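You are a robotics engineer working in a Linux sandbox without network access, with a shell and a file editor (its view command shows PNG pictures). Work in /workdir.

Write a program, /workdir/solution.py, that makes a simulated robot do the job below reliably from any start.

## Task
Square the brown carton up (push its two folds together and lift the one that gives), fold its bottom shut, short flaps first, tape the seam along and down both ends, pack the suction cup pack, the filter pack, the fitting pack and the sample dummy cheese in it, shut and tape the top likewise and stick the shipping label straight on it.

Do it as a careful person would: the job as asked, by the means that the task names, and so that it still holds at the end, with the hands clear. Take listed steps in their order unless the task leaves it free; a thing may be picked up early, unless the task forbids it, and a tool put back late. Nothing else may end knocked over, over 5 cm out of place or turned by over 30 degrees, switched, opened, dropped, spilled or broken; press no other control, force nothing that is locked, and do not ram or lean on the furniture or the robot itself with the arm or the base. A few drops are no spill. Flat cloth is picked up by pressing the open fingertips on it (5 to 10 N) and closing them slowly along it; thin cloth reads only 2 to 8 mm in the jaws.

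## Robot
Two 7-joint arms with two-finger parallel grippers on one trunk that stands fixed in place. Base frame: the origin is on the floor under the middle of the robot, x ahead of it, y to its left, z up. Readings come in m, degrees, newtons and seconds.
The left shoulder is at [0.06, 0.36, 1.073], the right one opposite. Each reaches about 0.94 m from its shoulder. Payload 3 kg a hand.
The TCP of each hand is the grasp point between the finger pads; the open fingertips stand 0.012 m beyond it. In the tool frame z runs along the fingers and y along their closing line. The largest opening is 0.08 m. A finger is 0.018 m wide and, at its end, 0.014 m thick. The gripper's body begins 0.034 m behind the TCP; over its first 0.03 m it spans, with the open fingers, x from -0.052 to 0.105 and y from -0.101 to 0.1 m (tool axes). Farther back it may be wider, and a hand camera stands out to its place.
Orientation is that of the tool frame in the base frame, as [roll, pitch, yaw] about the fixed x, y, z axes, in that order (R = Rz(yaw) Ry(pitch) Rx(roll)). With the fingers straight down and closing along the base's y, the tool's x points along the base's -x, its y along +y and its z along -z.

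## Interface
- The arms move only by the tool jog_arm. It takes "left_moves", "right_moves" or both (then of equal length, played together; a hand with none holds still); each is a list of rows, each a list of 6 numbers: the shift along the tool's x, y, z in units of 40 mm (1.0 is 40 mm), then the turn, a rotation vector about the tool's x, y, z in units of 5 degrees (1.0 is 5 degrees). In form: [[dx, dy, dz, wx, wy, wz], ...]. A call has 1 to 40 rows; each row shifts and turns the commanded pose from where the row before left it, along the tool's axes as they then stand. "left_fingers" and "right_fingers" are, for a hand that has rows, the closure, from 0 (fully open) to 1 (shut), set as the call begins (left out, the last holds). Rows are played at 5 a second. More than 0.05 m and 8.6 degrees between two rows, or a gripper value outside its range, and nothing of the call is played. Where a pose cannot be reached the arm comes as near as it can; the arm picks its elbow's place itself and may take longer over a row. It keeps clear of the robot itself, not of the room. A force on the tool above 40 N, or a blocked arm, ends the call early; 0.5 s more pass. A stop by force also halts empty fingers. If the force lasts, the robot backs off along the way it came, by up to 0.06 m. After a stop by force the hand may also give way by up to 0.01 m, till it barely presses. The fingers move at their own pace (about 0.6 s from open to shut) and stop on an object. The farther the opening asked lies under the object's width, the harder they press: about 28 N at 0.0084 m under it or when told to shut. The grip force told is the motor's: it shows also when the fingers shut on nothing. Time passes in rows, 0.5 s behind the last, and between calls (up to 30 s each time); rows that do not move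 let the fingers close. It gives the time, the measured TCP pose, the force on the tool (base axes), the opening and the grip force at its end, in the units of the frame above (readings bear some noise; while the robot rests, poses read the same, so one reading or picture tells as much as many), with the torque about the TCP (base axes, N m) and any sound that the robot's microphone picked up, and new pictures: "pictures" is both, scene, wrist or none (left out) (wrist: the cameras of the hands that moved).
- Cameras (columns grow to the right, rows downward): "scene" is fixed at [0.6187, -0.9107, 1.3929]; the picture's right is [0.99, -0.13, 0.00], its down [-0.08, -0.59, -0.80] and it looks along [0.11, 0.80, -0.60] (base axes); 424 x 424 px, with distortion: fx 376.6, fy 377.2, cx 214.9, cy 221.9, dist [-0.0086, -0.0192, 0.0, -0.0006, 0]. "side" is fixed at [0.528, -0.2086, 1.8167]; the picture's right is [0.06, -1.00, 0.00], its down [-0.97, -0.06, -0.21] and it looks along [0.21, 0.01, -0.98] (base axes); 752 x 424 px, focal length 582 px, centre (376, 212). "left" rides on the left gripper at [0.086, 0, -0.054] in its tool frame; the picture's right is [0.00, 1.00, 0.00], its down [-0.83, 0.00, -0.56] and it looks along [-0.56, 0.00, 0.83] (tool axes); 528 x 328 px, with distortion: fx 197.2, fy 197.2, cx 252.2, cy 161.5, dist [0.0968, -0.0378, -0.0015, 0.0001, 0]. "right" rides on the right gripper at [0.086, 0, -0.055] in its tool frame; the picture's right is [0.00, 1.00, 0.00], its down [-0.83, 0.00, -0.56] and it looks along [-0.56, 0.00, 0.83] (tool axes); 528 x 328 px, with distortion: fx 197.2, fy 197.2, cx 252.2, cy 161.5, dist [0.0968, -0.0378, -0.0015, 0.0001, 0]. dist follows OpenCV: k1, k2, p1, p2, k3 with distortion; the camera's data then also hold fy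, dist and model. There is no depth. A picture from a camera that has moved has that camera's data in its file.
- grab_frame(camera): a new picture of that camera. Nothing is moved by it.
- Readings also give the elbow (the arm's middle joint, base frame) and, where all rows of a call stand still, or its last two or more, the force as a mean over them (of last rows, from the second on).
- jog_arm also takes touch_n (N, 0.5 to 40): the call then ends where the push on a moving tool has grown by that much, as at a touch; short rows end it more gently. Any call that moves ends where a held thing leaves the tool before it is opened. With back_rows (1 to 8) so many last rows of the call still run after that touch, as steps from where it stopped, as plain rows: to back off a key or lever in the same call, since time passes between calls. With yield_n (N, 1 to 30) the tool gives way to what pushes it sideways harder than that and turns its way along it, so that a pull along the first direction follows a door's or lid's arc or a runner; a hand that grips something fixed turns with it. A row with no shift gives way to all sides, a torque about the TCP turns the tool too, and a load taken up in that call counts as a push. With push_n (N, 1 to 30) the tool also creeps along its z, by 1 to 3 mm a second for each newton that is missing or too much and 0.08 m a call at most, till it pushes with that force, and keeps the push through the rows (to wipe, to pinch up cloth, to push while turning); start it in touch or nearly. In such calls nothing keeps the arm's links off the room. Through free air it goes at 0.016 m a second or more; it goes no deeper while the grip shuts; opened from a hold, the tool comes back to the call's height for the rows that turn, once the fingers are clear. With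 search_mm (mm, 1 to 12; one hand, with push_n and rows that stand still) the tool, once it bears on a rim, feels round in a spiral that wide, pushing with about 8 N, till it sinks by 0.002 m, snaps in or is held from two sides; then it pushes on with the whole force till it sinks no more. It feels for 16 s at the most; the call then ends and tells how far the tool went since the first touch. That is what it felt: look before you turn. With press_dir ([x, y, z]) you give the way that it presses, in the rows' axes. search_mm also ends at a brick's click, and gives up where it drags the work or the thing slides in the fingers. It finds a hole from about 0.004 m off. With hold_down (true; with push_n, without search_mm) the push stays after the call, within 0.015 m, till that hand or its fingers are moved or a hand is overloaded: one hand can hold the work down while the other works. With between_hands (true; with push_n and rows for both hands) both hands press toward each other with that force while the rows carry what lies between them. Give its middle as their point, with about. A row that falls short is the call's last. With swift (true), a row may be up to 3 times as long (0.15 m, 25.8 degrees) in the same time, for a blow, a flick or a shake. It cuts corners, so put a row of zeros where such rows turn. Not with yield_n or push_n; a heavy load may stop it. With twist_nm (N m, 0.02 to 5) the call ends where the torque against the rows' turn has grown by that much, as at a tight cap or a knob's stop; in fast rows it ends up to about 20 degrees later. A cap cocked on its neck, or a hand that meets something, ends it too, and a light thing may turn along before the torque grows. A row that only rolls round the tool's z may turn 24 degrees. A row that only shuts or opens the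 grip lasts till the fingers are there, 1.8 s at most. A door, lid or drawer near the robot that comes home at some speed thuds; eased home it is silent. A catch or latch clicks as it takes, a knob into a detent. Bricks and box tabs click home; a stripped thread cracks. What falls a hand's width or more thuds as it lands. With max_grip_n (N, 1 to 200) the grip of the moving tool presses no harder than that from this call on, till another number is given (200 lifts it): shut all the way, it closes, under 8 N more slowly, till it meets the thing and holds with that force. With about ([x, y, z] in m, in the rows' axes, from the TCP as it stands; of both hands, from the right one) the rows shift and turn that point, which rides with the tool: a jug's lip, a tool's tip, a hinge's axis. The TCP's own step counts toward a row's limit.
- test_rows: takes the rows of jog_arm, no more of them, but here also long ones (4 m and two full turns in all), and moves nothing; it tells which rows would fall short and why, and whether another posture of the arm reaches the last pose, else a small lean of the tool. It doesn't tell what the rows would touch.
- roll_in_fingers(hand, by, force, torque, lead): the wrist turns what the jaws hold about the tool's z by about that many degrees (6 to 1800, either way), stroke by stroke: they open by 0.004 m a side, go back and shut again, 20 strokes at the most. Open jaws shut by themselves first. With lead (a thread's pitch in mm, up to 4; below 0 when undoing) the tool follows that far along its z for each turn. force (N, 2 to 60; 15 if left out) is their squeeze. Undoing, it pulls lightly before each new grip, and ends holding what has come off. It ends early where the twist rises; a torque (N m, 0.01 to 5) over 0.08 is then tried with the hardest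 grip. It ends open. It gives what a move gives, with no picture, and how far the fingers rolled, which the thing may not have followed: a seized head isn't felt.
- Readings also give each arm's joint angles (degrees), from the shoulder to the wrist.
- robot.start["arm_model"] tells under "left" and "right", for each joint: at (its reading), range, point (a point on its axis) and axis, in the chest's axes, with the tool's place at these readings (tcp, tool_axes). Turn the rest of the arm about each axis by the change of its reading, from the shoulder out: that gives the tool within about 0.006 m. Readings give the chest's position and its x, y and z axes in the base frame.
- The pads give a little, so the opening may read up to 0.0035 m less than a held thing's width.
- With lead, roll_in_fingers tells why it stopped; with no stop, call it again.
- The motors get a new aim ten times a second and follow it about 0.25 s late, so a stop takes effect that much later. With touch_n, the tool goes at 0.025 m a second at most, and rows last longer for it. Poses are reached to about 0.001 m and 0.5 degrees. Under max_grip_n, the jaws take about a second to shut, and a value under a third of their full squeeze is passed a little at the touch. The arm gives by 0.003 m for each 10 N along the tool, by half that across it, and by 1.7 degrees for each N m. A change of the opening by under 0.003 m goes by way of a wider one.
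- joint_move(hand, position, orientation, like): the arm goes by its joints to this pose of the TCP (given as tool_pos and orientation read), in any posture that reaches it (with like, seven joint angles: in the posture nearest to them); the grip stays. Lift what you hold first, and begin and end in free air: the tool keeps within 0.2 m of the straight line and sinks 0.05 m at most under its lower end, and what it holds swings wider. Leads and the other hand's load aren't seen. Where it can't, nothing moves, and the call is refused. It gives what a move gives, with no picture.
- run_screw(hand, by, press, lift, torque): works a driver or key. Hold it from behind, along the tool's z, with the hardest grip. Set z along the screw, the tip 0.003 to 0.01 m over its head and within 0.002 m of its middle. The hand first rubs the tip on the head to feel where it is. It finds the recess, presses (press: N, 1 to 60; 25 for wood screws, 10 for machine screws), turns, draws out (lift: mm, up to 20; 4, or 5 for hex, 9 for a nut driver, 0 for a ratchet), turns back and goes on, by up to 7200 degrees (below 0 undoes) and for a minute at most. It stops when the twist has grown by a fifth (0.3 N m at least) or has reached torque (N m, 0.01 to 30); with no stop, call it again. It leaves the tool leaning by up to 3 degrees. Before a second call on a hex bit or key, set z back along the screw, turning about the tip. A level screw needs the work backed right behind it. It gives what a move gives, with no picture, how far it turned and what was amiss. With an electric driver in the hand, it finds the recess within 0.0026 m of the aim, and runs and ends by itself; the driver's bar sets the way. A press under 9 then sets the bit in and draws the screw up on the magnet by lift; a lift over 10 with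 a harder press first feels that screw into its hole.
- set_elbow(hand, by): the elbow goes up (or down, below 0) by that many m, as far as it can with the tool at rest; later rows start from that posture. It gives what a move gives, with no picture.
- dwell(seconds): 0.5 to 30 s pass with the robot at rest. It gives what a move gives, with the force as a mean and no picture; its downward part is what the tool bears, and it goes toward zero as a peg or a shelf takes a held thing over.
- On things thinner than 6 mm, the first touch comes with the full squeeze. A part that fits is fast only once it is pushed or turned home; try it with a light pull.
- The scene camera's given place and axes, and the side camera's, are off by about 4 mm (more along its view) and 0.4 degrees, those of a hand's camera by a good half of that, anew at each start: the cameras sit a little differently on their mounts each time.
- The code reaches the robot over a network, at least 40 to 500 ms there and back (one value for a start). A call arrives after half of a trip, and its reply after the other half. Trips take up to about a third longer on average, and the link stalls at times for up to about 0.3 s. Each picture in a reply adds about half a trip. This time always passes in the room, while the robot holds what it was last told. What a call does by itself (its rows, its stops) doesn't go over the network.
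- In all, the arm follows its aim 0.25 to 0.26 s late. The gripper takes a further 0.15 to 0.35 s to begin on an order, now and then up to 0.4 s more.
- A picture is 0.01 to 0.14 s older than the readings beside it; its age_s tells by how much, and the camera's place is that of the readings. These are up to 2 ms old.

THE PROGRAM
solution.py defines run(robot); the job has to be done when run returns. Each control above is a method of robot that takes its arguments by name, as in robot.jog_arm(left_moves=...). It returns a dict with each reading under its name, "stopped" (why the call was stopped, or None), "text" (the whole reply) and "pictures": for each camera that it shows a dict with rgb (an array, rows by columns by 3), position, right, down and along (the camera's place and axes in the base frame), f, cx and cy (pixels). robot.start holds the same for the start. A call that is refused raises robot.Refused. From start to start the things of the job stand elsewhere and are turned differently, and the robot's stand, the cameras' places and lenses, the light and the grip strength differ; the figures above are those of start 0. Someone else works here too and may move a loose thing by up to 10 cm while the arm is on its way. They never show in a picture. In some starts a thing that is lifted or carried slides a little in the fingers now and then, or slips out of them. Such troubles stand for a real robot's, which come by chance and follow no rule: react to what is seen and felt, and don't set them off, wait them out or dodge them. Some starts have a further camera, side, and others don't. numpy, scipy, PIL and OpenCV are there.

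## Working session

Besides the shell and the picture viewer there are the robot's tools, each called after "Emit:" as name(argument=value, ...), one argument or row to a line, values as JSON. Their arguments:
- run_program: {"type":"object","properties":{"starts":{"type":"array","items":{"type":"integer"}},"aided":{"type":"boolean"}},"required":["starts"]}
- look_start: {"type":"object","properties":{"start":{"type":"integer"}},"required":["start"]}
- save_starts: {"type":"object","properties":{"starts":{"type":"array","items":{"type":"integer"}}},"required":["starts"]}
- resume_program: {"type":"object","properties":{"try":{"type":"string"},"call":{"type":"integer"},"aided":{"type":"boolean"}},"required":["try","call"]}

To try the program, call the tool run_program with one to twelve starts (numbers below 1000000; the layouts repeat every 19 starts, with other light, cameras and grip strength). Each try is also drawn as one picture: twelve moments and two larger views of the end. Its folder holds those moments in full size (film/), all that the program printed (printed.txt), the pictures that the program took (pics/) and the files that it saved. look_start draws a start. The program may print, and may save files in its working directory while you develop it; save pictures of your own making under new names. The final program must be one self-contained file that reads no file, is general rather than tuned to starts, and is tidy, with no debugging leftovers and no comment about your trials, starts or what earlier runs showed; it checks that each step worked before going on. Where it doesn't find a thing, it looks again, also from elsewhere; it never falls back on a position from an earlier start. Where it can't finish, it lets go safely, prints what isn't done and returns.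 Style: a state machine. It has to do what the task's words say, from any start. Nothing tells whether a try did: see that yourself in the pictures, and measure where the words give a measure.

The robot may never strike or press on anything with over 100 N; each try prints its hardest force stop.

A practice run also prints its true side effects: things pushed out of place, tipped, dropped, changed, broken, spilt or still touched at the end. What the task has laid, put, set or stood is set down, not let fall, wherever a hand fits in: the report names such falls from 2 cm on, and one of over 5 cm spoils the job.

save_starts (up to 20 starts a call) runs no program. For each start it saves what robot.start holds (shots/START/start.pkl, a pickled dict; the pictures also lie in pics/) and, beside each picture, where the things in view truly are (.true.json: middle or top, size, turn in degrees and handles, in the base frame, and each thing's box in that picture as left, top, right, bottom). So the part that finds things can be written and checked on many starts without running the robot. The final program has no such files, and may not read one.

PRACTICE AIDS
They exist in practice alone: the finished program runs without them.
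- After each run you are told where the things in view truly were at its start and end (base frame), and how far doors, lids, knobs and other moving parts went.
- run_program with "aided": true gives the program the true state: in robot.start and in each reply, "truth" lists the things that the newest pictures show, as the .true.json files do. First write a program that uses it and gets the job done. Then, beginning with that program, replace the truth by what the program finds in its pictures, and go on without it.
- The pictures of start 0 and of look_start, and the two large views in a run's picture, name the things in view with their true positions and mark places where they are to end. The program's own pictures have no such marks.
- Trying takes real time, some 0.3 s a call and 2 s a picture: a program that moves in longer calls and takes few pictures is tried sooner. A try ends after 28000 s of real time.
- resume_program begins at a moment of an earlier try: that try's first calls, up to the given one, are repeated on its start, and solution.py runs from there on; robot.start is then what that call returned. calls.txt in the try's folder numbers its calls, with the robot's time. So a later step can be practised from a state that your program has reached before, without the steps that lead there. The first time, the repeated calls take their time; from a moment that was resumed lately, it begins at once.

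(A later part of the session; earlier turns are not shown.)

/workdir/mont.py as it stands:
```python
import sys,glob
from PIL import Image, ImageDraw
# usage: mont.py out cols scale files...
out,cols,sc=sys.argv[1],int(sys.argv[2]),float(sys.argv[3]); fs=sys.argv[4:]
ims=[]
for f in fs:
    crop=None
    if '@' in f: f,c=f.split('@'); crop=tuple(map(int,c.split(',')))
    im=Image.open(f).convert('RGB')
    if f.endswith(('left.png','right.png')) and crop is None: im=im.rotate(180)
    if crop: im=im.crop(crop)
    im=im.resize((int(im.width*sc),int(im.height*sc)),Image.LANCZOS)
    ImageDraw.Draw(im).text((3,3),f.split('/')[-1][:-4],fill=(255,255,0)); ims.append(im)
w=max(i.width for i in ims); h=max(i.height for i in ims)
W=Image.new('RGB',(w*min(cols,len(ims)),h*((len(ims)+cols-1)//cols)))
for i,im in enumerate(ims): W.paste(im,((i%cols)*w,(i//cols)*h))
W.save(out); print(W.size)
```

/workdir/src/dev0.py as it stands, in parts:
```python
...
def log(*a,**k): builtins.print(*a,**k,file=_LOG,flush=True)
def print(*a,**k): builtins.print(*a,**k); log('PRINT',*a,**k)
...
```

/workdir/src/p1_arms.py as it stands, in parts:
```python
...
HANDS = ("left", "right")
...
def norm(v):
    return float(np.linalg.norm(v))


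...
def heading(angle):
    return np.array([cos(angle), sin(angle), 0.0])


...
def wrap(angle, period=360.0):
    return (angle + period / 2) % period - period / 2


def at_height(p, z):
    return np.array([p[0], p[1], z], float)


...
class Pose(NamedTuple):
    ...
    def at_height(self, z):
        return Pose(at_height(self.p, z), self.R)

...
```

View /workdir/v/a.png

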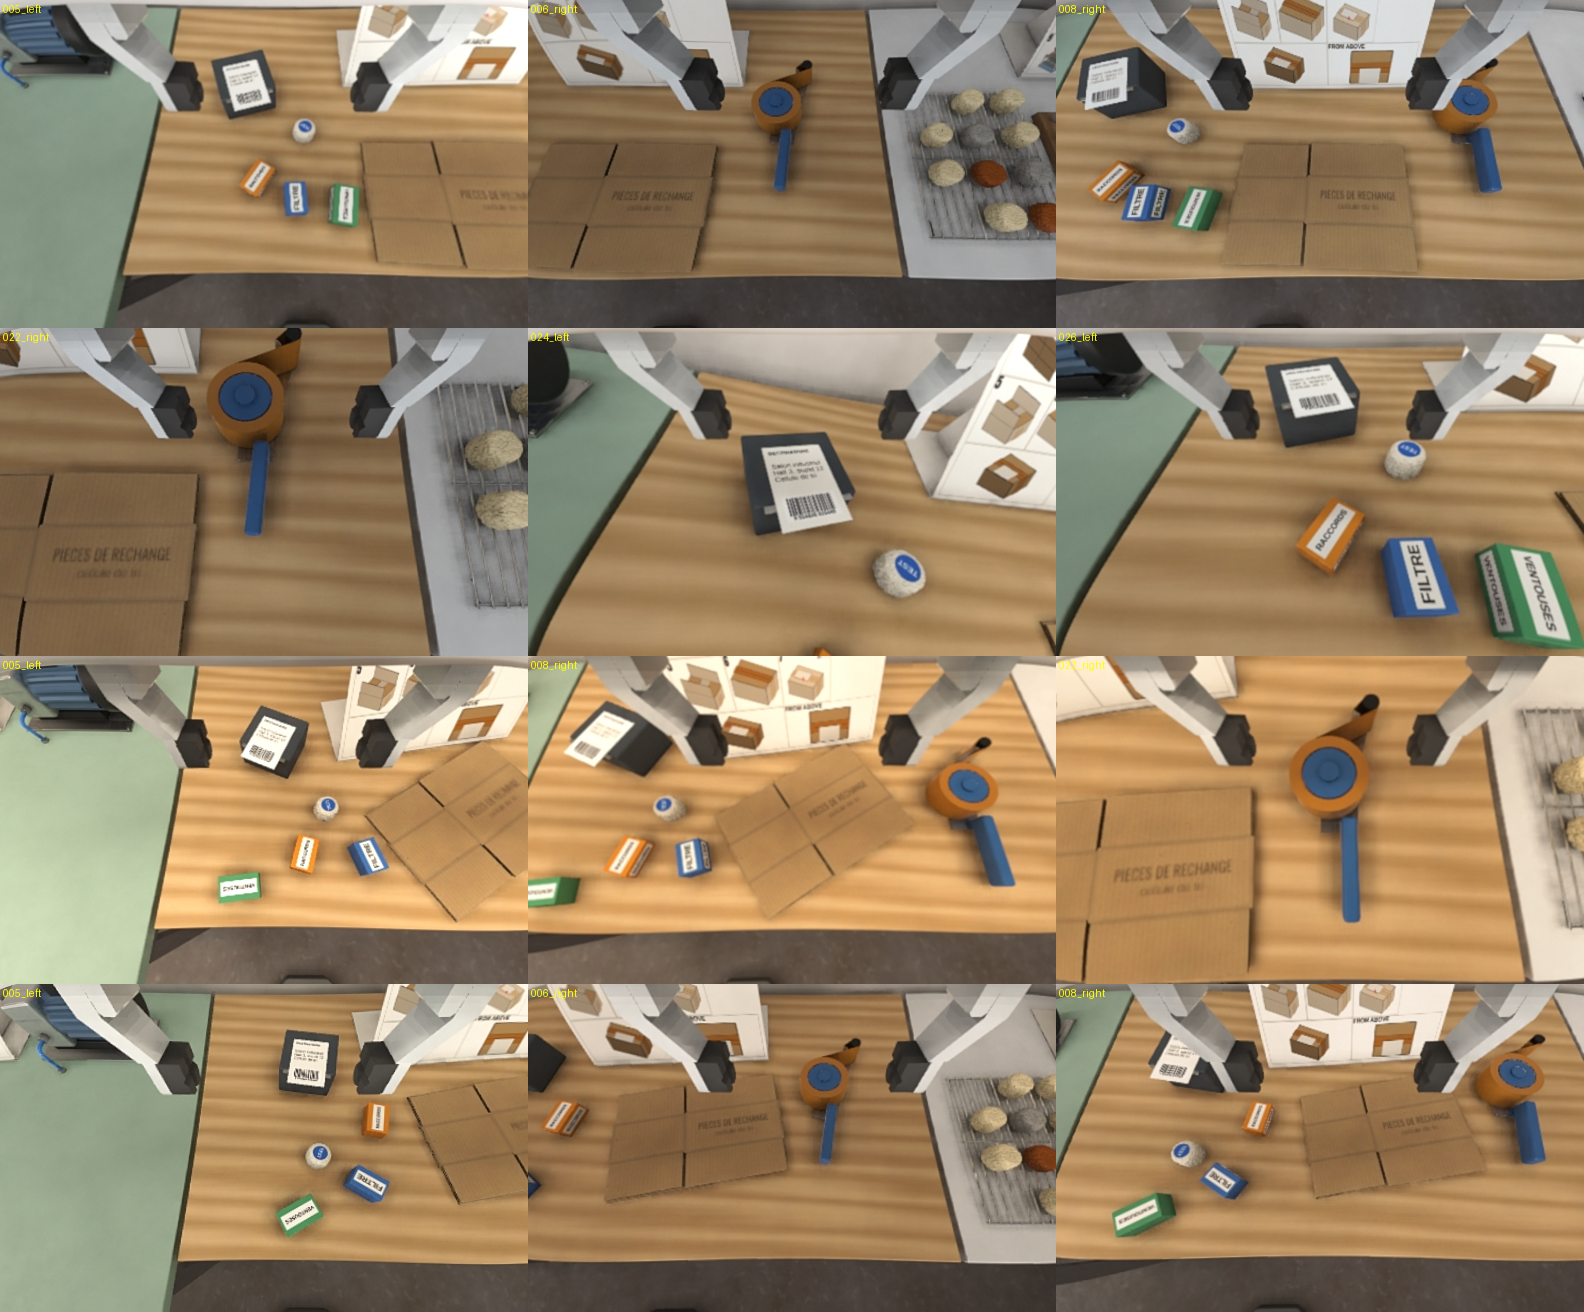

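Emit:
save_starts(
  starts=[20,41,62,83,104,125,146,167,188,209,230,251,272,293,314,335,356,377,398,419],
)

```text
shots/20: start.pkl, pics/000_scene.true.json, pics/000_right.true.json, pics/000_left.true.json, pics/000_side.true.json
shots/41: start.pkl, pics/000_scene.true.json, pics/000_right.true.json, pics/000_left.true.json, pics/000_side.true.json
shots/62: start.pkl, pics/000_scene.true.json, pics/000_right.true.json, pics/000_left.true.json, pics/000_side.true.json
shots/83: start.pkl, pics/000_scene.true.json, pics/000_right.true.json, pics/000_left.true.json, pics/000_side.true.json
shots/104: start.pkl, pics/000_scene.true.json, pics/000_right.true.json, pics/000_left.true.json, pics/000_side.true.json
shots/125: start.pkl, pics/000_scene.true.json, pics/000_right.true.json, pics/000_left.true.json, pics/000_side.true.json
shots/146: start.pkl, pics/000_scene.true.json, pics/000_right.true.json, pics/000_left.true.json, pics/000_side.true.json
shots/167: start.pkl, pics/000_scene.true.json, pics/000_right.true.json, pics/000_left.true.json, pics/000_side.true.json
shots/188: start.pkl, pics/000_scene.true.json, pics/000_right.true.json, pics/000_left.true.json, pics/000_side.true.json
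shots/209: start.pkl, pics/000_scene.true.json, pics/000_right.true.json, pics/000_left.true.json, pics/000_side.true.json
shots/230: start.pkl, pics/000_scene.true.json, pics/000_right.true.json, pics/000_left.true.json, pics/000_side.true.json
shots/251: start.pkl, pics/000_scene.true.json, pics/000_right.true.json, pics/000_left.true.json, pics/000_side.true.json
shots/272: start.pkl, pics/000_scene.true.json, pics/000_right.true.json, pics/000_left.true.json, pics/000_side.true.json
shots/293: start.pkl, pics/000_scene.true.json, pics/000_right.true.json, pics/000_left.true.json, pics/000_side.true.json
shots/314: start.pkl, pics/000_scene.true.json, pics/000_right.true.json, pics/000_left.true.json, pics/000_side.true.json
shots/335: start.pkl, pics/000_scene.true.json, pics/000_right.true.json, pics/000_left.true.json, pics/000_side.true.json
shots/356: start.pkl, pics/000_scene.true.json, pics/000_right.true.json, pics/000_left.true.json, pics/000_side.true.json
shots/377: start.pkl, pics/000_scene.true.json, pics/000_right.true.json, pics/000_left.true.json, pics/000_side.true.json
shots/398: start.pkl, pics/000_scene.true.json, pics/000_right.true.json, pics/000_left.true.json, pics/000_side.true.json
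shots/419: start.pkl, pics/000_scene.true.json, pics/000_right.true.json, pics/000_left.true.json, pics/000_side.true.json
```

```bash
cd /workdir; python mont.py v/a.png 5 0.6 $(for s in 20 41 62 83 104 125 146 167 188 209 230 251 272 293 314 335 356 377 398 419; do ls shots/$s/pics/*left.png; done)
```

```text
(1580, 784)
```

View /workdir/v/a.png

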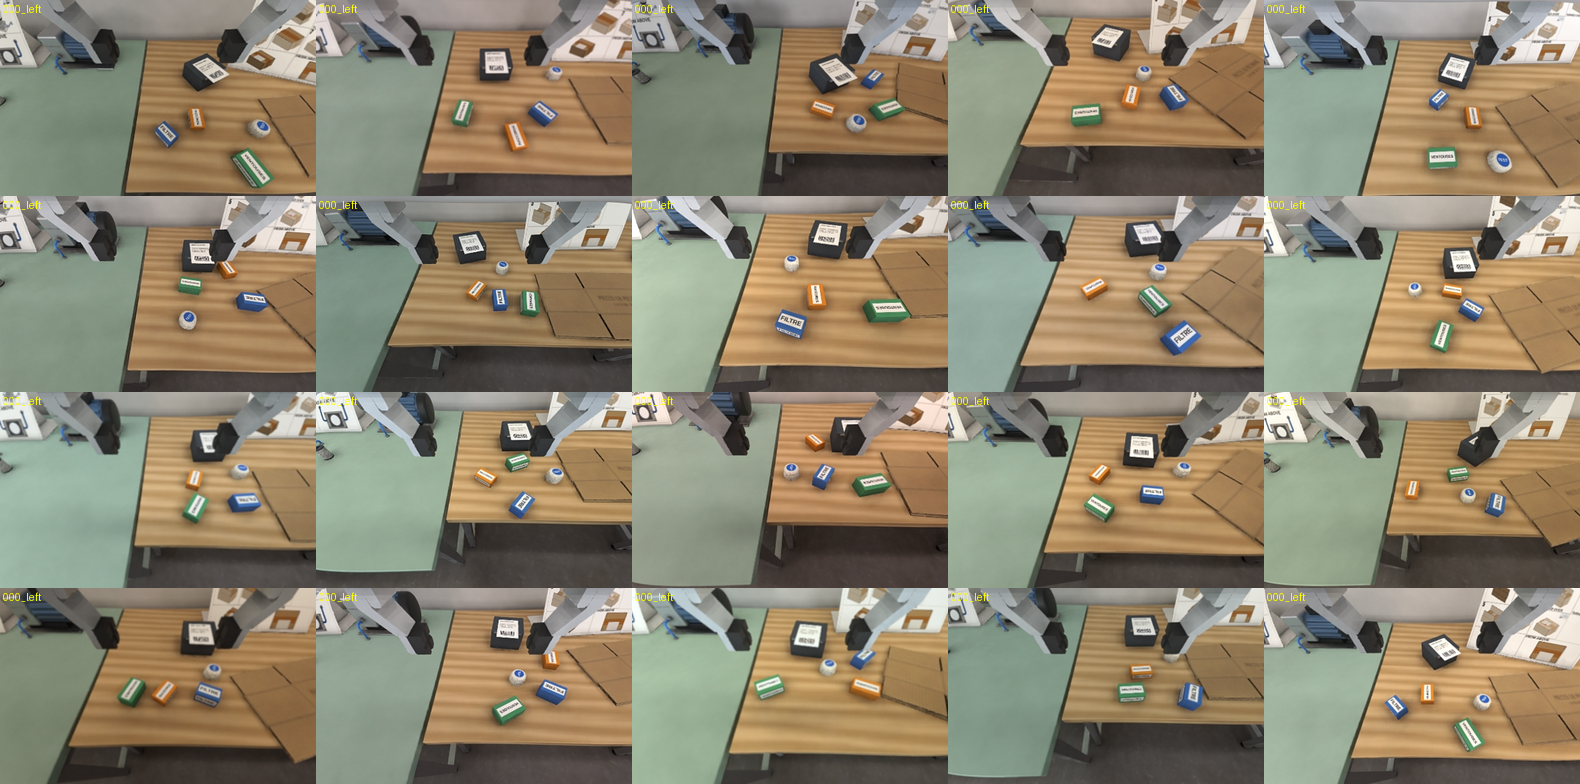

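```bash
cd /workdir; cat > src/p2_shot.py <<'E'

# ---------------------------------------------------------------- pictures

class Shot:
    """A picture from a hand's camera, white-balanced on the wooden table top."""

    WOOD = np.array([200.0, 152.0, 95.0])

    def __init__(self, picture):
        self.eye = np.array(picture["position"], float)
        self.axes = np.array([picture[k] for k in ("right", "down", "along")], float)
        self.focal = np.array([picture["f"], picture.get("fy", picture["f"])], float)
        self.centre = np.array([picture["cx"], picture["cy"]], float)
        self.distortion = list(picture.get("dist", [0.0] * 5))
        self.rgb = np.asarray(picture["rgb"], np.float32)
        self.seen = self._beside_fingers()
        self.colour = self.rgb

    def _lens(self, local):
        depth = np.maximum(local[..., 2], 1e-3)
        x, y = local[..., 0] / depth, local[..., 1] / depth
        k1, k2, p1, p2, k3 = self.distortion
        r = np.minimum(x * x + y * y, 2.6)
        radial = 1 + k1 * r + k2 * r * r + k3 * r ** 3
        bent = [x * radial + 2 * p1 * x * y + p2 * (r + 2 * x * x), y * radial + p1 * (r + 2 * y * y) + 2 * p2 * x * y]
        return np.stack(bent, -1) * self.focal + self.centre

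    def pixels(self, points):
        return self._lens((np.asarray(points, float) - self.eye) @ self.axes.T)

    def _beside_fingers(self):
        """1 where the picture is not hidden by the hand's own open fingers."""
        seen = np.ones(self.rgb.shape[:2], np.float32)
        axes = np.array([[0, 1, 0], [-0.83, 0, -0.56], [-0.56, 0, 0.83]])
        outlines = [[(0.036, 0.015), (0.058, 0.015), (0.036, -0.012), (0.062, -0.012)],
                    [(0.04, -0.005), (0.06, -0.005), (0.05, -0.05), (0.1, -0.05)]]
        for side in (1, -1):
            for outline in outlines:
                corners = np.array([(x, side * y, z) for x in (-0.012, 0.012) for y, z in outline])
                pixels = self._lens((corners - [0.086, 0, -0.0545]) @ axes.T)
                cv2.fillConvexPoly(seen, cv2.convexHull(np.round(pixels).astype(np.int32)), 0)
        return seen

    def sample(self, image, points):
        """The image's values at these points in space (an array of rows by columns by 3); 0 outside."""
        uv = np.clip(self.pixels(points), -9, 9999).astype(np.float32)
        return cv2.remap(image, uv[..., 0], uv[..., 1], cv2.INTER_LINEAR, borderValue=0)

    def wood(self, table):
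        """The colour that this picture gives the table top."""
        points = np.dstack([*np.meshgrid(np.arange(0.58, 0.9, 0.005), np.arange(-0.7, 0.24, 0.005)),
                            np.full((188, 64), table)])
        rgb = self.sample(self.rgb, points)[self.sample(self.seen, points) > 0.99]
        warm = (rgb[:, 0] > 1.05 * rgb[:, 1]) & (rgb[:, 1] > 1.15 * rgb[:, 2]) & (rgb[:, 1] > 50)
        return np.median(rgb[warm], axis=0) if warm.sum() > 200 else self.WOOD

    def balance(self, wood):
        self.colour = self.rgb * (self.WOOD / wood).astype(np.float32)
        return self

E
cat > vt.py <<'E'
import glob,pickle,json,os
for f in ('p1_arms','p2_shot','p3_find'):
    if os.path.exists(f'/workdir/src/{f}.py'): exec(open(f'/workdir/src/{f}.py').read())
np.set_printoptions(precision=3, suppress=True, linewidth=200)
def truth(s):
    d={}
    for f in sorted(glob.glob(f'/workdir/shots/{s}/pics/*.true.json')):
        for x in json.load(open(f))['things']: d[x['name']]=x
    return d
def starts(): return sorted(int(x) for x in os.listdir('/workdir/shots'))
def alltruth():
    T={}
    for s in starts(): T.setdefault(s%19,{}).update(truth(s))
    return T
def startshots(s):
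    d=pickle.load(open(f'/workdir/shots/{s}/start.pkl','rb'))['pictures']; out=[]
    for h in HANDS:
        S=Shot(d[h]); out.append(S.balance(S.wood(.74)))
    return out
def load(f):
    p=pickle.load(open(f,'rb')); p['rgb']=cv2.imdecode(p['rgb'],1); S=Shot(p); S.truth=p['truth']; S.caller=p['caller']; S.name=f
    return S.balance(S.wood(.74))
def gridpts(c,yaw,hx,hy,res):
    a=heading(yaw); b=np.cross(Z,a); xs=np.arange(-hx,hx+1e-9,res); ys=np.arange(hy,-hy-1e-9,-res)
    return np.array(c)+xs[None,:,None]*a+ys[:,None,None]*b
def save(ims,cols,f='/workdir/v/a.png'):
    h=max(i.shape[0] for i in ims); w=max(i.shape[1] for i in ims); W=np.zeros((h*((len(ims)+cols-1)//cols),w*min(cols,len(ims)),3),np.uint8)
    for k,i in enumerate(ims):
        if i.ndim==2: i=np.dstack([i]*3)
        W[k//cols*h:k//cols*h+i.shape[0],k%cols*w:k%cols*w+i.shape[1]]=np.clip(i,0,255)
    cv2.imwrite(f,W[:,:,::-1]); print(W.shape)
E
cat > /tmp/a.py <<'E'
exec(open('/workdir/vt.py').read())
T=alltruth(); SS={s:startshots(s) for s in starts()}
ims=[]
def avg(name,z,hx,hy,res,fn=None):
    acc=0;n=0
    for s,sh in SS.items():
        t=T[s%19].get(name)
        if not t: continue
        c=np.array(t['centre']) if not fn else fn(t); P=gridpts(at_height(c,z),t['yaw'],hx,hy,res)
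        for S in sh:
            w=S.sample(S.seen,P); 
            if w.mean()<.8: continue
            d=norm(S.eye-c); w=w*((S.eye[2]-z)/d)**4/d**2
            acc=acc+S.sample(S.colour,P)*w[...,None]; n=n+w
    im=acc/n[...,None]; g=im.copy(); k=int(round(.01/res)); c=(im.shape[0]//2,im.shape[1]//2)
    g[c[0]%k::k,c[1]%k::k]=(255,0,0); return g
for n,z in (('suction cup pack',.776),('filter pack',.78),('fitting pack',.768),('sample dummy cheese',.776)): ims.append(avg(n,z,.05,.04,.00033333))
save(ims,4,'/workdir/v/b.png')
A=avg('brown carton',.75,.21,.15,.001,lambda t:np.array(t['centre'])+.075*heading(t['yaw']))
B=avg('shipping label',.815,.1,.12,.0008333)
C=avg('blue tape gun',.79,.2,.12,.001,lambda t:np.array(t['handles'][0])+.09*heading(t['yaw']))
S=SS[2][0]; M=S.rgb*(.5+.5*S.seen[...,None])
b=cv2.imread('/workdir/v/b.png')[:,:,::-1]
W=np.zeros((241+301+328,1210,3)); W[:241,:b.shape[1]]=b; W[241:241+301,:421]=A; W[241:241+B.shape[0],425:425+B.shape[1]]=B; W[241:241+241,700:1101]=C; W[542:,:528]=M; S=SS[20][1]; W[542:,530:1058]=S.rgb*(.5+.5*S.seen[...,None])
save([W],1)
for l in range(19):
    t=T[l]; G=t.get('blue tape gun',{}); print(l,t['brown carton']['centre'][:2],t['brown carton']['yaw'],G.get('handles'),G.get('yaw'),end=' | ')
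print(T[7].get('label feeder'))
E
python /tmp/a.py
```

```text
Traceback (most recent call last):
  File "/tmp/a.py", line 2, in <module>
    T=alltruth(); SS={s:startshots(s) for s in starts()}
                        ~~~~~~~~~~^^^
  File "<string>", line 18, in startshots
  File "<string>", line 51, in wood
ValueError: all the input array dimensions except for the concatenation axis must match exactly, but along dimension 1, the array at index 0 has size 65 and the array at index 2 has size 64
```

View /workdir/v/a.png

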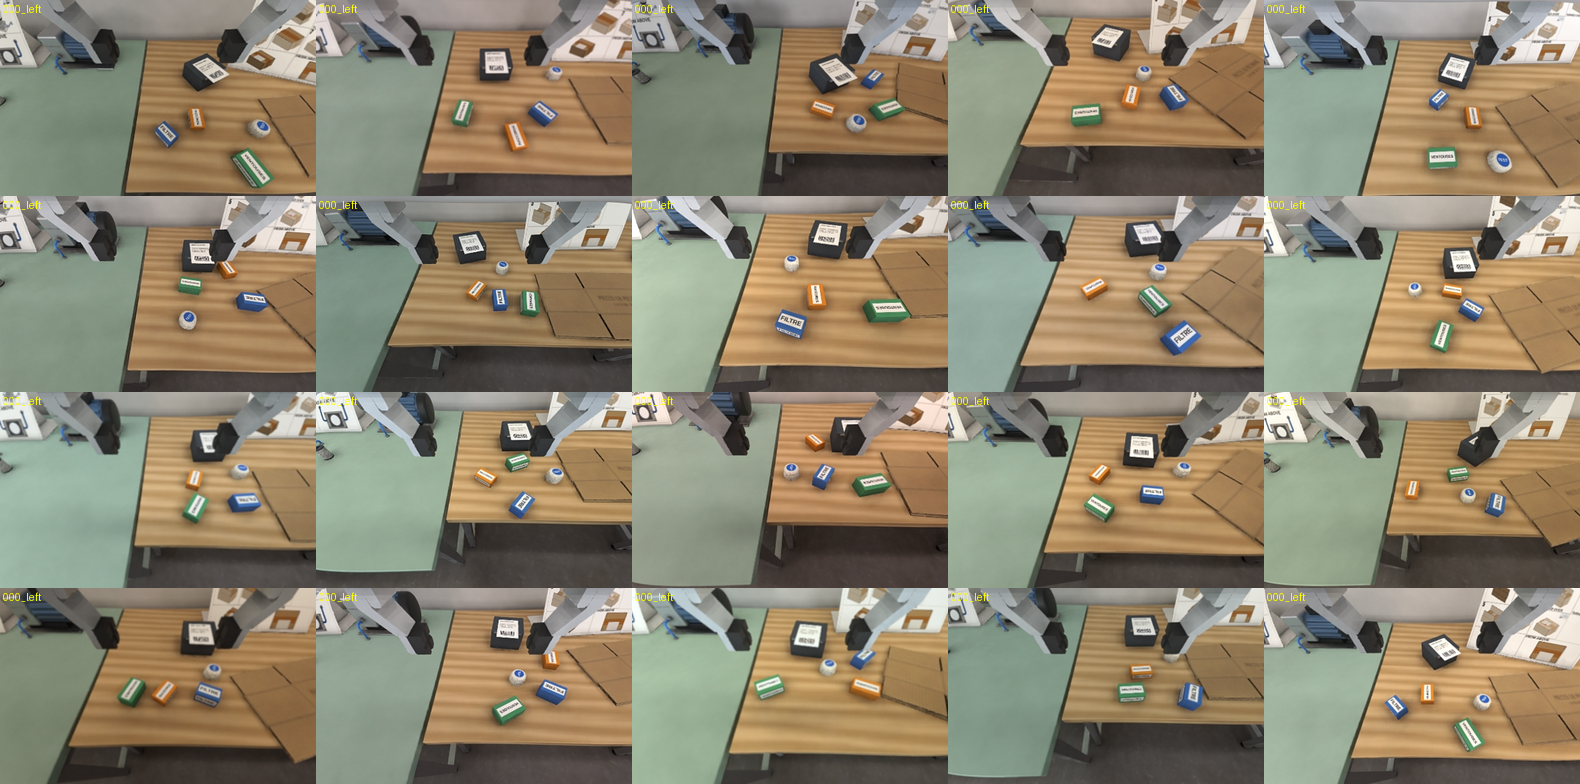

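```bash
cd /workdir; rm -f v/a.png; python - <<'E'
s=open('src/p2_shot.py').read()
s=s.replace("""        points = np.dstack([*np.meshgrid(np.arange(0.58, 0.9, 0.005), np.arange(-0.7, 0.24, 0.005)),
                            np.full((188, 64), table)])
""","""        points = level_grid((0.74, -0.23, table), (0.16, 0.47), 0.005)
""")
s=s.replace("""class Shot:""",'''def level_grid(centre, half, pitch):
    """Points of a level grid, x growing along its rows and y along its columns."""
    xs, ys = (pitch * np.arange(-round(h / pitch), round(h / pitch) + 1) for h in half)
    return np.asarray(centre, float) + xs[None, :, None] * X + ys[:, None, None] * Y


class Shot:''')
open('src/p2_shot.py','w').write(s)
E
python /tmp/a.py
```

```text
(241, 1204, 3)
(870, 1210, 3)
0 [0.667, -0.21] -76.0 None None | 1 [0.696, -0.245] -85.0 None None | 2 [0.665, -0.135] -91.0 None None | 3 [0.727, -0.324] -89.0 None None | 4 [0.765, -0.155] -90.0 None None | 5 [0.792, -0.293] -117.0 None None | 6 [0.665, -0.257] -95.0 None None | 7 [0.704, -0.206] -58.0 None None | 8 [0.665, -0.261] -52.0 None None | 9 [0.695, -0.123] -72.0 [[0.672, -0.529, 0.769]] 17.0 | 10 [0.691, -0.274] -76.0 None None | 11 [0.686, -0.232] -72.0 None None | 12 [0.641, -0.248] -76.0 None None | 13 [0.671, -0.153] -91.0 None None | 14 [0.771, -0.292] -80.0 None None | 15 [0.764, -0.225] -88.0 None None | 16 [0.738, -0.223] -118.0 None None | 17 [0.681, -0.142] -52.0 [[0.738, -0.574, 0.769]] 30.0 | 18 [0.715, -0.205] -90.0 [[0.655, -0.67, 0.769]] 10.0 | {'name': 'label feeder', 'centre': [0.917, 0.148, 0.777], 'size': [0.12, 0.118, 0.075], 'yaw': -115.0, 'tilt': 0, 'foot_top_z': [0.74, 0.815], 'box': [297, 74, 360, 141]}/tmp/a.py:15: RuntimeWarning: invalid value encountered in divide
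  im=acc/n[...,None]; g=im.copy(); k=int(round(.01/res)); c=(im.shape[0]//2,im.shape[1]//2)
<string>:30: RuntimeWarning: invalid value encountered in cast
```

View /workdir/v/a.png

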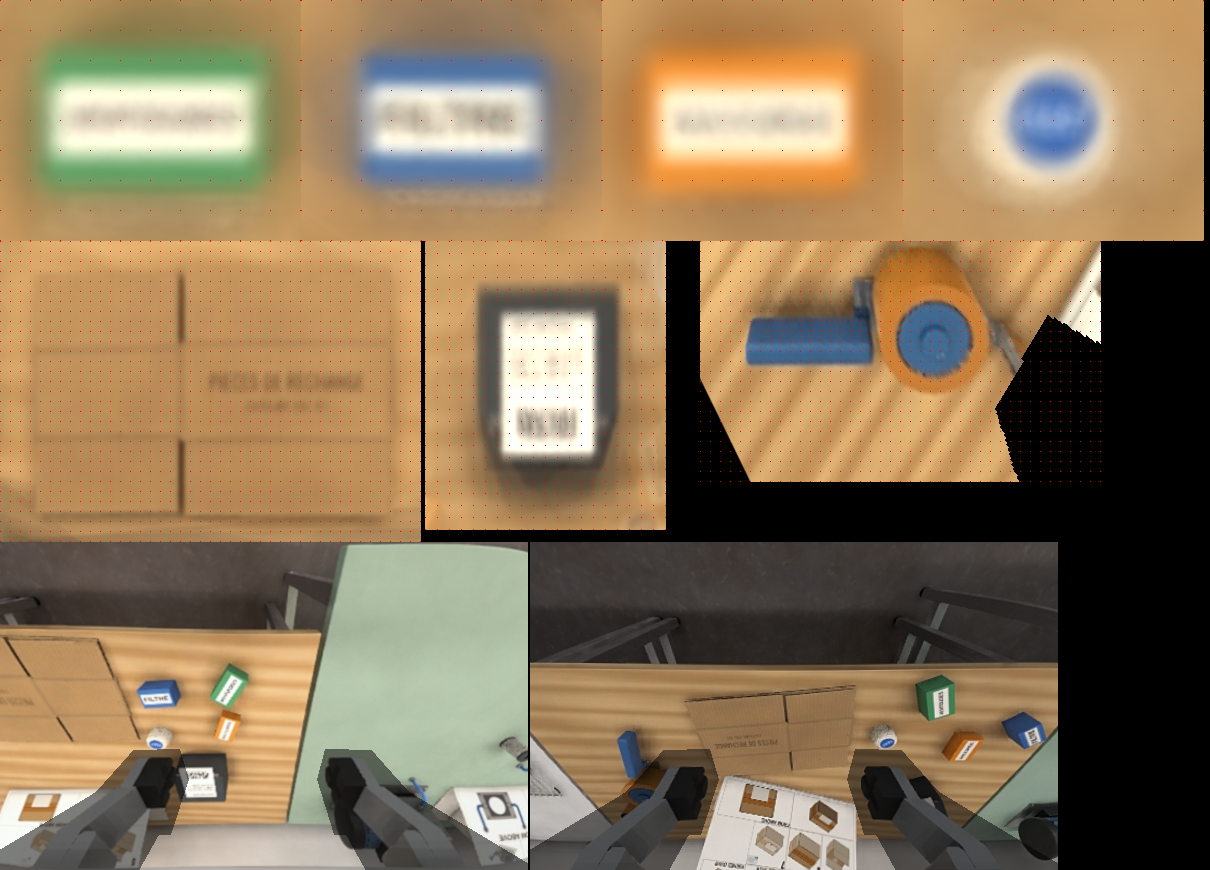

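```bash
cd /workdir; python - <<'E'
s=open('src/p2_shot.py').read()
s=s.replace("""        self.colour = self.rgb

""","""        self.colour = self.rgb
        self._maps = {}

""")
s=s.replace('''    WOOD = np.array([200.0, 152.0, 95.0])
''','''    WOOD = np.array([200.0, 152.0, 95.0])
    # log(red / green), log(blue / green) and how far they may stray
    TINTS = {"wood": (0.27, -0.45, 0.17), "plain": (0.0, -0.06, 0.25), "green": (-0.55, -0.4, 0.42),
             "blue": (-0.42, 0.42, 0.42), "orange": (0.56, -1.1, 0.42)}
''')
s+='''    def map(self, name):
        """How much, from 0 to 1, each pixel is of this kind."""
        if name not in self._maps:
            logs = np.log(cv2.GaussianBlur(self.colour, (0, 0), 0.5) + 4)
            grey = logs.mean(axis=2)
            if name in self.TINTS:
                red, blue, spread = self.TINTS[name]
                stray = np.hypot(logs[..., 0] - logs[..., 1] - red, logs[..., 2] - logs[..., 1] - blue)
                kind = np.exp(-(stray / spread) ** 4) * np.clip((grey - np.log(22)) / 0.5, 0, 1)
            elif name == "white":
                kind = self.map("plain") * np.clip((np.exp(grey) - 70) / 90, 0, 1)
            elif name == "black":
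                kind = np.clip((110 - np.exp(logs[..., 0])) / 40, 0, 1) * (1 - self.map("wood"))
            else:
                around = cv2.morphologyEx(grey, cv2.MORPH_CLOSE, np.ones((9, 9), np.uint8))
                kind = np.clip((around - grey - 0.06) / 0.4, 0, 1)
            self._maps[name] = (kind * self.seen).astype(np.float32)
        return self._maps[name]

'''
open('src/p2_shot.py','w').write(s)
E
cat > src/p3_find.py <<'E'

# ---------------------------------------------------------------- finding things that lie on the table

class Place(NamedTuple):
    """Where a thing lies: its middle on the table top and the heading of its long axis."""
    p: np.ndarray
    yaw: float
    score: float = 0.0

    @property
    def along(self):
        return heading(self.yaw)

    @property
    def across(self):
        return heading(self.yaw + 90)

    def at(self, a, b=0.0, h=0.0):
        return self.p + a * self.along + b * self.across + h * Z

    def outside(self, points, half):
        """How far these points are outside a rectangle with these half sides round the thing."""
        d = np.asarray(points)[..., :2] - self.p[:2]
        a, b = np.abs(d @ self.along[:2]) - half[0], np.abs(d @ self.across[:2]) - half[1]
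        return np.hypot(np.maximum(a, 0), np.maximum(b, 0)) + np.minimum(np.maximum(a, b), 0)


class Stencil:
    """Draws soft-edged shapes, in a thing's own axes, on a level grid."""

    def __init__(self, reach, pitch, yaw):
        grid = level_grid((0, 0, 0), (reach, reach), pitch)
        self.a, self.b, self.pitch = grid @ heading(yaw), grid @ heading(yaw + 90), pitch

    def box(self, half_a, half_b, a=0.0, b=0.0):
        inside = [np.clip(0.5 + (half - np.abs(d)) / self.pitch, 0, 1) for half, d in
                  ((half_a, self.a - a), (half_b, self.b - b))]
        return inside[0] * inside[1]

    def disc(self, radius):
        return np.clip(0.5 + (radius - np.hypot(self.a, self.b)) / self.pitch, 0, 1)


class Pattern(NamedTuple):
    """How a thing looks from above: draw gives (kind of pixel, weight, shape) for its parts."""
    height: float
    reach: float
    yaws: tuple
    least: float
    draw: object

    def _best(self, shot, centre, half, pitch, yaws):
        rim = round(self.reach / pitch) * pitch
        half = [round(h / pitch) * pitch for h in half]
        grid, views, scores = level_grid(centre + self.height * Z, np.add(half, rim), pitch), {}, []
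        for yaw in yaws:
            kernels = {}
            for kind, weight, shape in self.draw(Stencil(self.reach, pitch, yaw)):
                kernels[kind] = kernels.get(kind, 0) + weight * shape / shape.sum()
            for kind in kernels.keys() - views.keys():
                views[kind] = shot.sample(shot.map(kind), grid)
            score = sum(cv2.matchTemplate(views[kind], kernel.astype(np.float32), cv2.TM_CCORR)
                        for kind, kernel in kernels.items())
            _, top, _, (column, row) = cv2.minMaxLoc(score)
            scores.append(Place(centre + (column * pitch - half[0]) * X + (row * pitch - half[1]) * Y, yaw, top))
        return max(scores, key=lambda place: place.score)

    def find(self, shots, centre, half, yaws=None):
        """The best match in these pictures within half (x, y) of centre, or None."""
        first, last, step = yaws or self.yaws
        coarse = [(self._best(shot, centre, half, 0.003, np.arange(first, last + 1e-6, step)), shot) for shot in shots]
        place, shot = max(coarse, key=lambda pair: pair[0].score)
        spread = np.linspace(-step, step, 13) if last > first else [0]
        place = self._best(shot, place.p, (0.007, 0.007), 0.001, place.yaw + np.array(spread))
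        return place if place.score >= self.least else None


class Item(NamedTuple):
    name: str
    size: tuple
    pattern: Pattern

    @property
    def half(self):
        return self.size[0] / 2, self.size[1] / 2

    @property
    def round(self):
        return self.size[0] == self.size[1]


def pack(name, size, tint):
    """A coloured box with a white label on its top."""
    def draw(s):
        label = s.box(0.45 * size[0], 0.29 * size[1])
        border = s.box(size[0] / 2, size[1] / 2) - label
        around = s.box(size[0] / 2 + 0.03, size[1] / 2 + 0.03) - s.box(size[0] / 2 + 0.02, size[1] / 2 + 0.02)
        return [(tint, 0.5, border), ("plain", -0.5, border), ("plain", 0.5, label), (tint, -0.5, label),
                ("wood", -0.15, label), ("plain", -0.2, around)]
    return Item(name, size, Pattern(size[2], 0.075, (0, 170, 10), 0.42, draw))


def draw_cheese(s):
    sticker, rind = s.disc(0.015), s.disc(0.021) - s.disc(0.015)
    return [("blue", 0.55, sticker), ("blue", -0.5, rind), ("plain", 0.45, rind),
            ("blue", -0.8, s.disc(0.04) - s.disc(0.024))]


def draw_flat_carton(s):
    slots = s.box(0.003, 0.037, -0.029, 0.085) + s.box(0.003, 0.037, -0.029, -0.085)
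    lettering = s.box(0.076, 0.008, 0.076, 0.008)
    sheet = s.box(0.17, 0.115)
    return [("line", 1.0, slots), ("line", 1.0, lettering), ("line", -2.0, sheet), ("wood", 0.3, sheet),
            ("line", -0.5, s.box(0.003, 0.035, -0.029))]


def draw_label(s):
    paper, margin = s.box(0.057, 0.038), s.box(0.057, 0.038) - s.box(0.049, 0.032)
    around = s.box(0.065, 0.046) - paper
    feeder = (s.box(0.047, 0.052, 0.02) - s.box(0.047, 0.04, 0.02))
    return [("white", 0.2, paper), ("white", 0.5, margin), ("white", -0.6, around), ("black", 0.3, feeder)]


def draw_hub(s):
    hub, roll = s.disc(0.037), s.disc(0.053) - s.disc(0.039)
    return [("blue", 0.55, hub), ("blue", -0.5, roll), ("orange", 0.45, roll)]


def draw_handle(s):
    handle = s.box(0.058, 0.012)
    return [("blue", 1.0, handle), ("blue", -0.8, s.box(0.07, 0.03, -0.012) - s.box(0.06, 0.012, -0.002))]


ITEMS = (pack("suction cup pack", (0.075, 0.046, 0.036), "green"),
         pack("filter pack", (0.062, 0.042, 0.040), "blue"),
         pack("fitting pack", (0.070, 0.044, 0.028), "orange"),
         Item("sample dummy cheese", (0.05, 0.05, 0.036), Pattern(0.036, 0.042, (0, 0, 1), 0.42, draw_cheese)))
FLAT_CARTON = Pattern(0.011, 0.21, (-170, -10, 4), 0.45, draw_flat_carton)
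LABEL = Pattern(0.075, 0.09, (-80, 80, 8), 0.5, draw_label)
HUB = Pattern(0.056, 0.055, (0, 0, 1), 0.45, draw_hub)
HANDLE = Pattern(0.04, 0.09, (-60, 60, 6), 0.4, draw_handle)

E
cat > /tmp/a.py <<'E'
exec(open('/workdir/vt.py').read())
import time
T=alltruth(); C=np.array([.76,-.22,.74]); H=(.26,.6)
def rep(name,pat,fn=lambda t:(np.array(t['centre']),t['yaw']),per=180):
    E=[];t0=time.time(); bad=[]
    for s in starts():
        t=T[s%19].get(name)
        if not t: continue
        c,yaw=fn(t)
        for S in startshots(s):
            vis=S.sample(S.seen,level_grid(at_height(c,.74+pat.height),(pat.reach*.5,)*2,.005)).mean()
            r=pat._replace(least=-9).find([S],C,H); e=(r.p-c)[:2]; ok=norm(e)<.015
            if ok: E.append([*e*1000,wrap(r.yaw-yaw,per),r.score,vis])
            else: bad.append((round(r.score,2),round(float(vis),2),s,np.round(r.p[:2],2).tolist()))
    E=np.array(E); G=E[E[:,4]>.98]; print(name,len(E),len(G),'mean',G.mean(0),'std',G.std(0),'min score',np.sort(G[:,3])[:4],'t',round(time.time()-t0)); print('   false',sorted(bad)[::-1][:3],'missed',[b for b in bad if b[1]>.98][:5])
for it in ITEMS: rep(it.name,it.pattern)
rep('shipping label',LABEL,lambda t:(np.array(t['centre']),t['yaw']+90),360)
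rep('brown carton',FLAT_CARTON,lambda t:(np.array(t['centre'])+.075*heading(t['yaw']),t['yaw']),360)
E
python /tmp/a.py
```

```text
suction cup pack 66 58 mean [-1.534 -1.621  0.121  0.786  1.   ] std [2.276 3.321 0.586 0.044 0.003] min score [0.645 0.66  0.687 0.69 ] t 22
   false [(0.73, 1.0, 11, [0.78, 0.12]), (0.64, 0.91, 3, [0.68, 0.16]), (0.63, 0.76, 0, [0.59, 0.06])] missed [(0.73, 1.0, 11, [0.78, 0.12])]
filter pack 68 57 mean [-2.333 -1.789 -0.404  0.709  1.   ] std [2.179 3.543 0.839 0.069 0.   ] min score [0.481 0.532 0.552 0.56 ] t 18
   false [(0.42, 0.41, 1, [0.58, -0.01]), (0.42, 0.0, 419, [0.59, -0.01]), (0.41, 0.65, 62, [0.7, -0.1])] missed []
fitting pack 65 59 mean [-2.576 -1.898  0.034  0.673  0.999] std [2.612 3.718 0.763 0.082 0.003] min score [0.413 0.419 0.461 0.518] t 18
   false [(0.43, 1.0, 6, [0.64, -0.06]), (0.43, 0.46, 356, [0.61, 0.1]), (0.42, 0.03, 188, [0.68, 0.12])] missed [(0.43, 1.0, 6, [0.64, -0.06])]
sample dummy cheese 63 54 mean [-2.204 -2.056  1.907  0.772  1.   ] std [ 2.399  3.015 48.32   0.041  0.001] min score [0.619 0.693 0.697 0.699] t 4
   false [(0.45, 0.49, 188, [0.97, 0.14]), (0.45, 0.41, 230, [0.84, 0.13]), (0.45, 0.26, 2, [1.01, -0.43])] missed []
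shipping label 45 25 mean [-2.44  -2.2    0.067  0.633  0.998] std [3.008 3.359 0.68  0.067 0.004] min score [0.501 0.526 0.544 0.563] t 18
   false [(0.53, 0.85, 3, [0.85, 0.05]), (0.39, 0.22, 125, [0.89, -0.34]), (0.39, 0.0, 20, [0.81, -0.39])] missed []
brown carton 49 38 mean [-0.771  0.349  0.035  1.26   0.999] std [2.544 2.621 0.403 0.062 0.003] min score [1.085 1.105 1.149 1.152] t 106
   false [(1.1, 0.66, 8, [0.85, 0.1]), (1.06, 0.69, 7, [0.93, 0.22]), (1.0, 0.52, 167, [0.86, 0.29])] missed [(0.9, 1.0, 14, [0.62, -0.25])]
```

```bash
cd /workdir; python - <<'E'
s=open('src/p2_shot.py').read()
s=s.replace("""                around = cv2.morphologyEx(grey, cv2.MORPH_CLOSE, np.ones((9, 9), np.uint8))
                kind = np.clip((around - grey - 0.06) / 0.4, 0, 1)
""","""                around = cv2.morphologyEx(grey, cv2.MORPH_CLOSE, np.ones((9, 9), np.uint8))
                on_card = np.clip(3 * cv2.blur(self.map("wood"), (17, 17)) - 1.2, 0, 1)
                kind = np.clip((around - grey - 0.06) / 0.4, 0, 1) * on_card
""")
open('src/p2_shot.py','w').write(s)
E
cat > /tmp/a.py <<'E'
exec(open('/workdir/vt.py').read())
T=alltruth(); C=np.array([.76,-.22,.74]); H=(.26,.6)
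A=[];b=[]
for s in starts():
    for S in startshots(s):
        for it in ITEMS:
            t=T[s%19].get(it.name)
            if not t: continue
            c=at_height(t['centre'],.74); P=c+it.size[2]*Z
            if S.sample(S.seen,level_grid(P,(.04,.04),.005)).mean()<.98 or norm((P-S.eye)[:2])>.4: continue
            r=it.pattern.find([S],c,(.02,.02))
            if r is None: continue
            e=S.pixels(r.p+it.size[2]*Z)-S.pixels(P); dz=(S.pixels(P+.001*Z)-S.pixels(P)); rad=(S.pixels(P)-S.centre)/200
            A+=[[1,0,dz[0],rad[0]],[0,1,dz[1],rad[1]]]; b+=list(e)
A=np.array(A);b=np.array(b); x=np.linalg.lstsq(A,b,rcond=None)[0]; print(x,len(b),b.std(),(b-A@x).std())
E=[];bad=[]
for s in starts():
    t=T[s%19]['brown carton']; c=np.array(t['centre'])+.075*heading(t['yaw'])
    for S in startshots(s):
        vis=S.sample(S.seen,level_grid(c,(.11,.11),.005)).mean()
        r=FLAT_CARTON._replace(least=-9).find([S],C,(.15,.3)); e=(r.p-c)[:2]
        if norm(e)<.015: E.append([*e*1000,wrap(r.yaw-t['yaw']),r.score,vis])
        else: bad.append((round(r.score,2),round(float(vis),2),s,np.round(r.p[:2],2).tolist()))
E=np.array(E); G=E[E[:,4]>.98]; print(len(E),len(G),'mean',G.mean(0),'std',G.std(0),'min score',np.sort(G[:,3])[:4]); print('   false',sorted(bad)[::-1][:3],'missed',[b for b in bad if b[1]>.98][:5])
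E
python /tmp/a.py
```

```text
[-0.918 -1.979  3.257 -1.293] 318 1.402157947673124 1.392823953053401
50 38 mean [-0.744  0.375  0.035  1.259  0.999] std [2.519 2.598 0.403 0.062 0.003] min score [1.085 1.105 1.147 1.152]
   false [(0.96, 0.39, 62, [0.7, -0.16]), (0.94, 0.57, 0, [0.65, -0.14]), (0.94, 0.39, 230, [0.66, -0.06])] missed [(0.91, 1.0, 14, [0.62, -0.25])]
```

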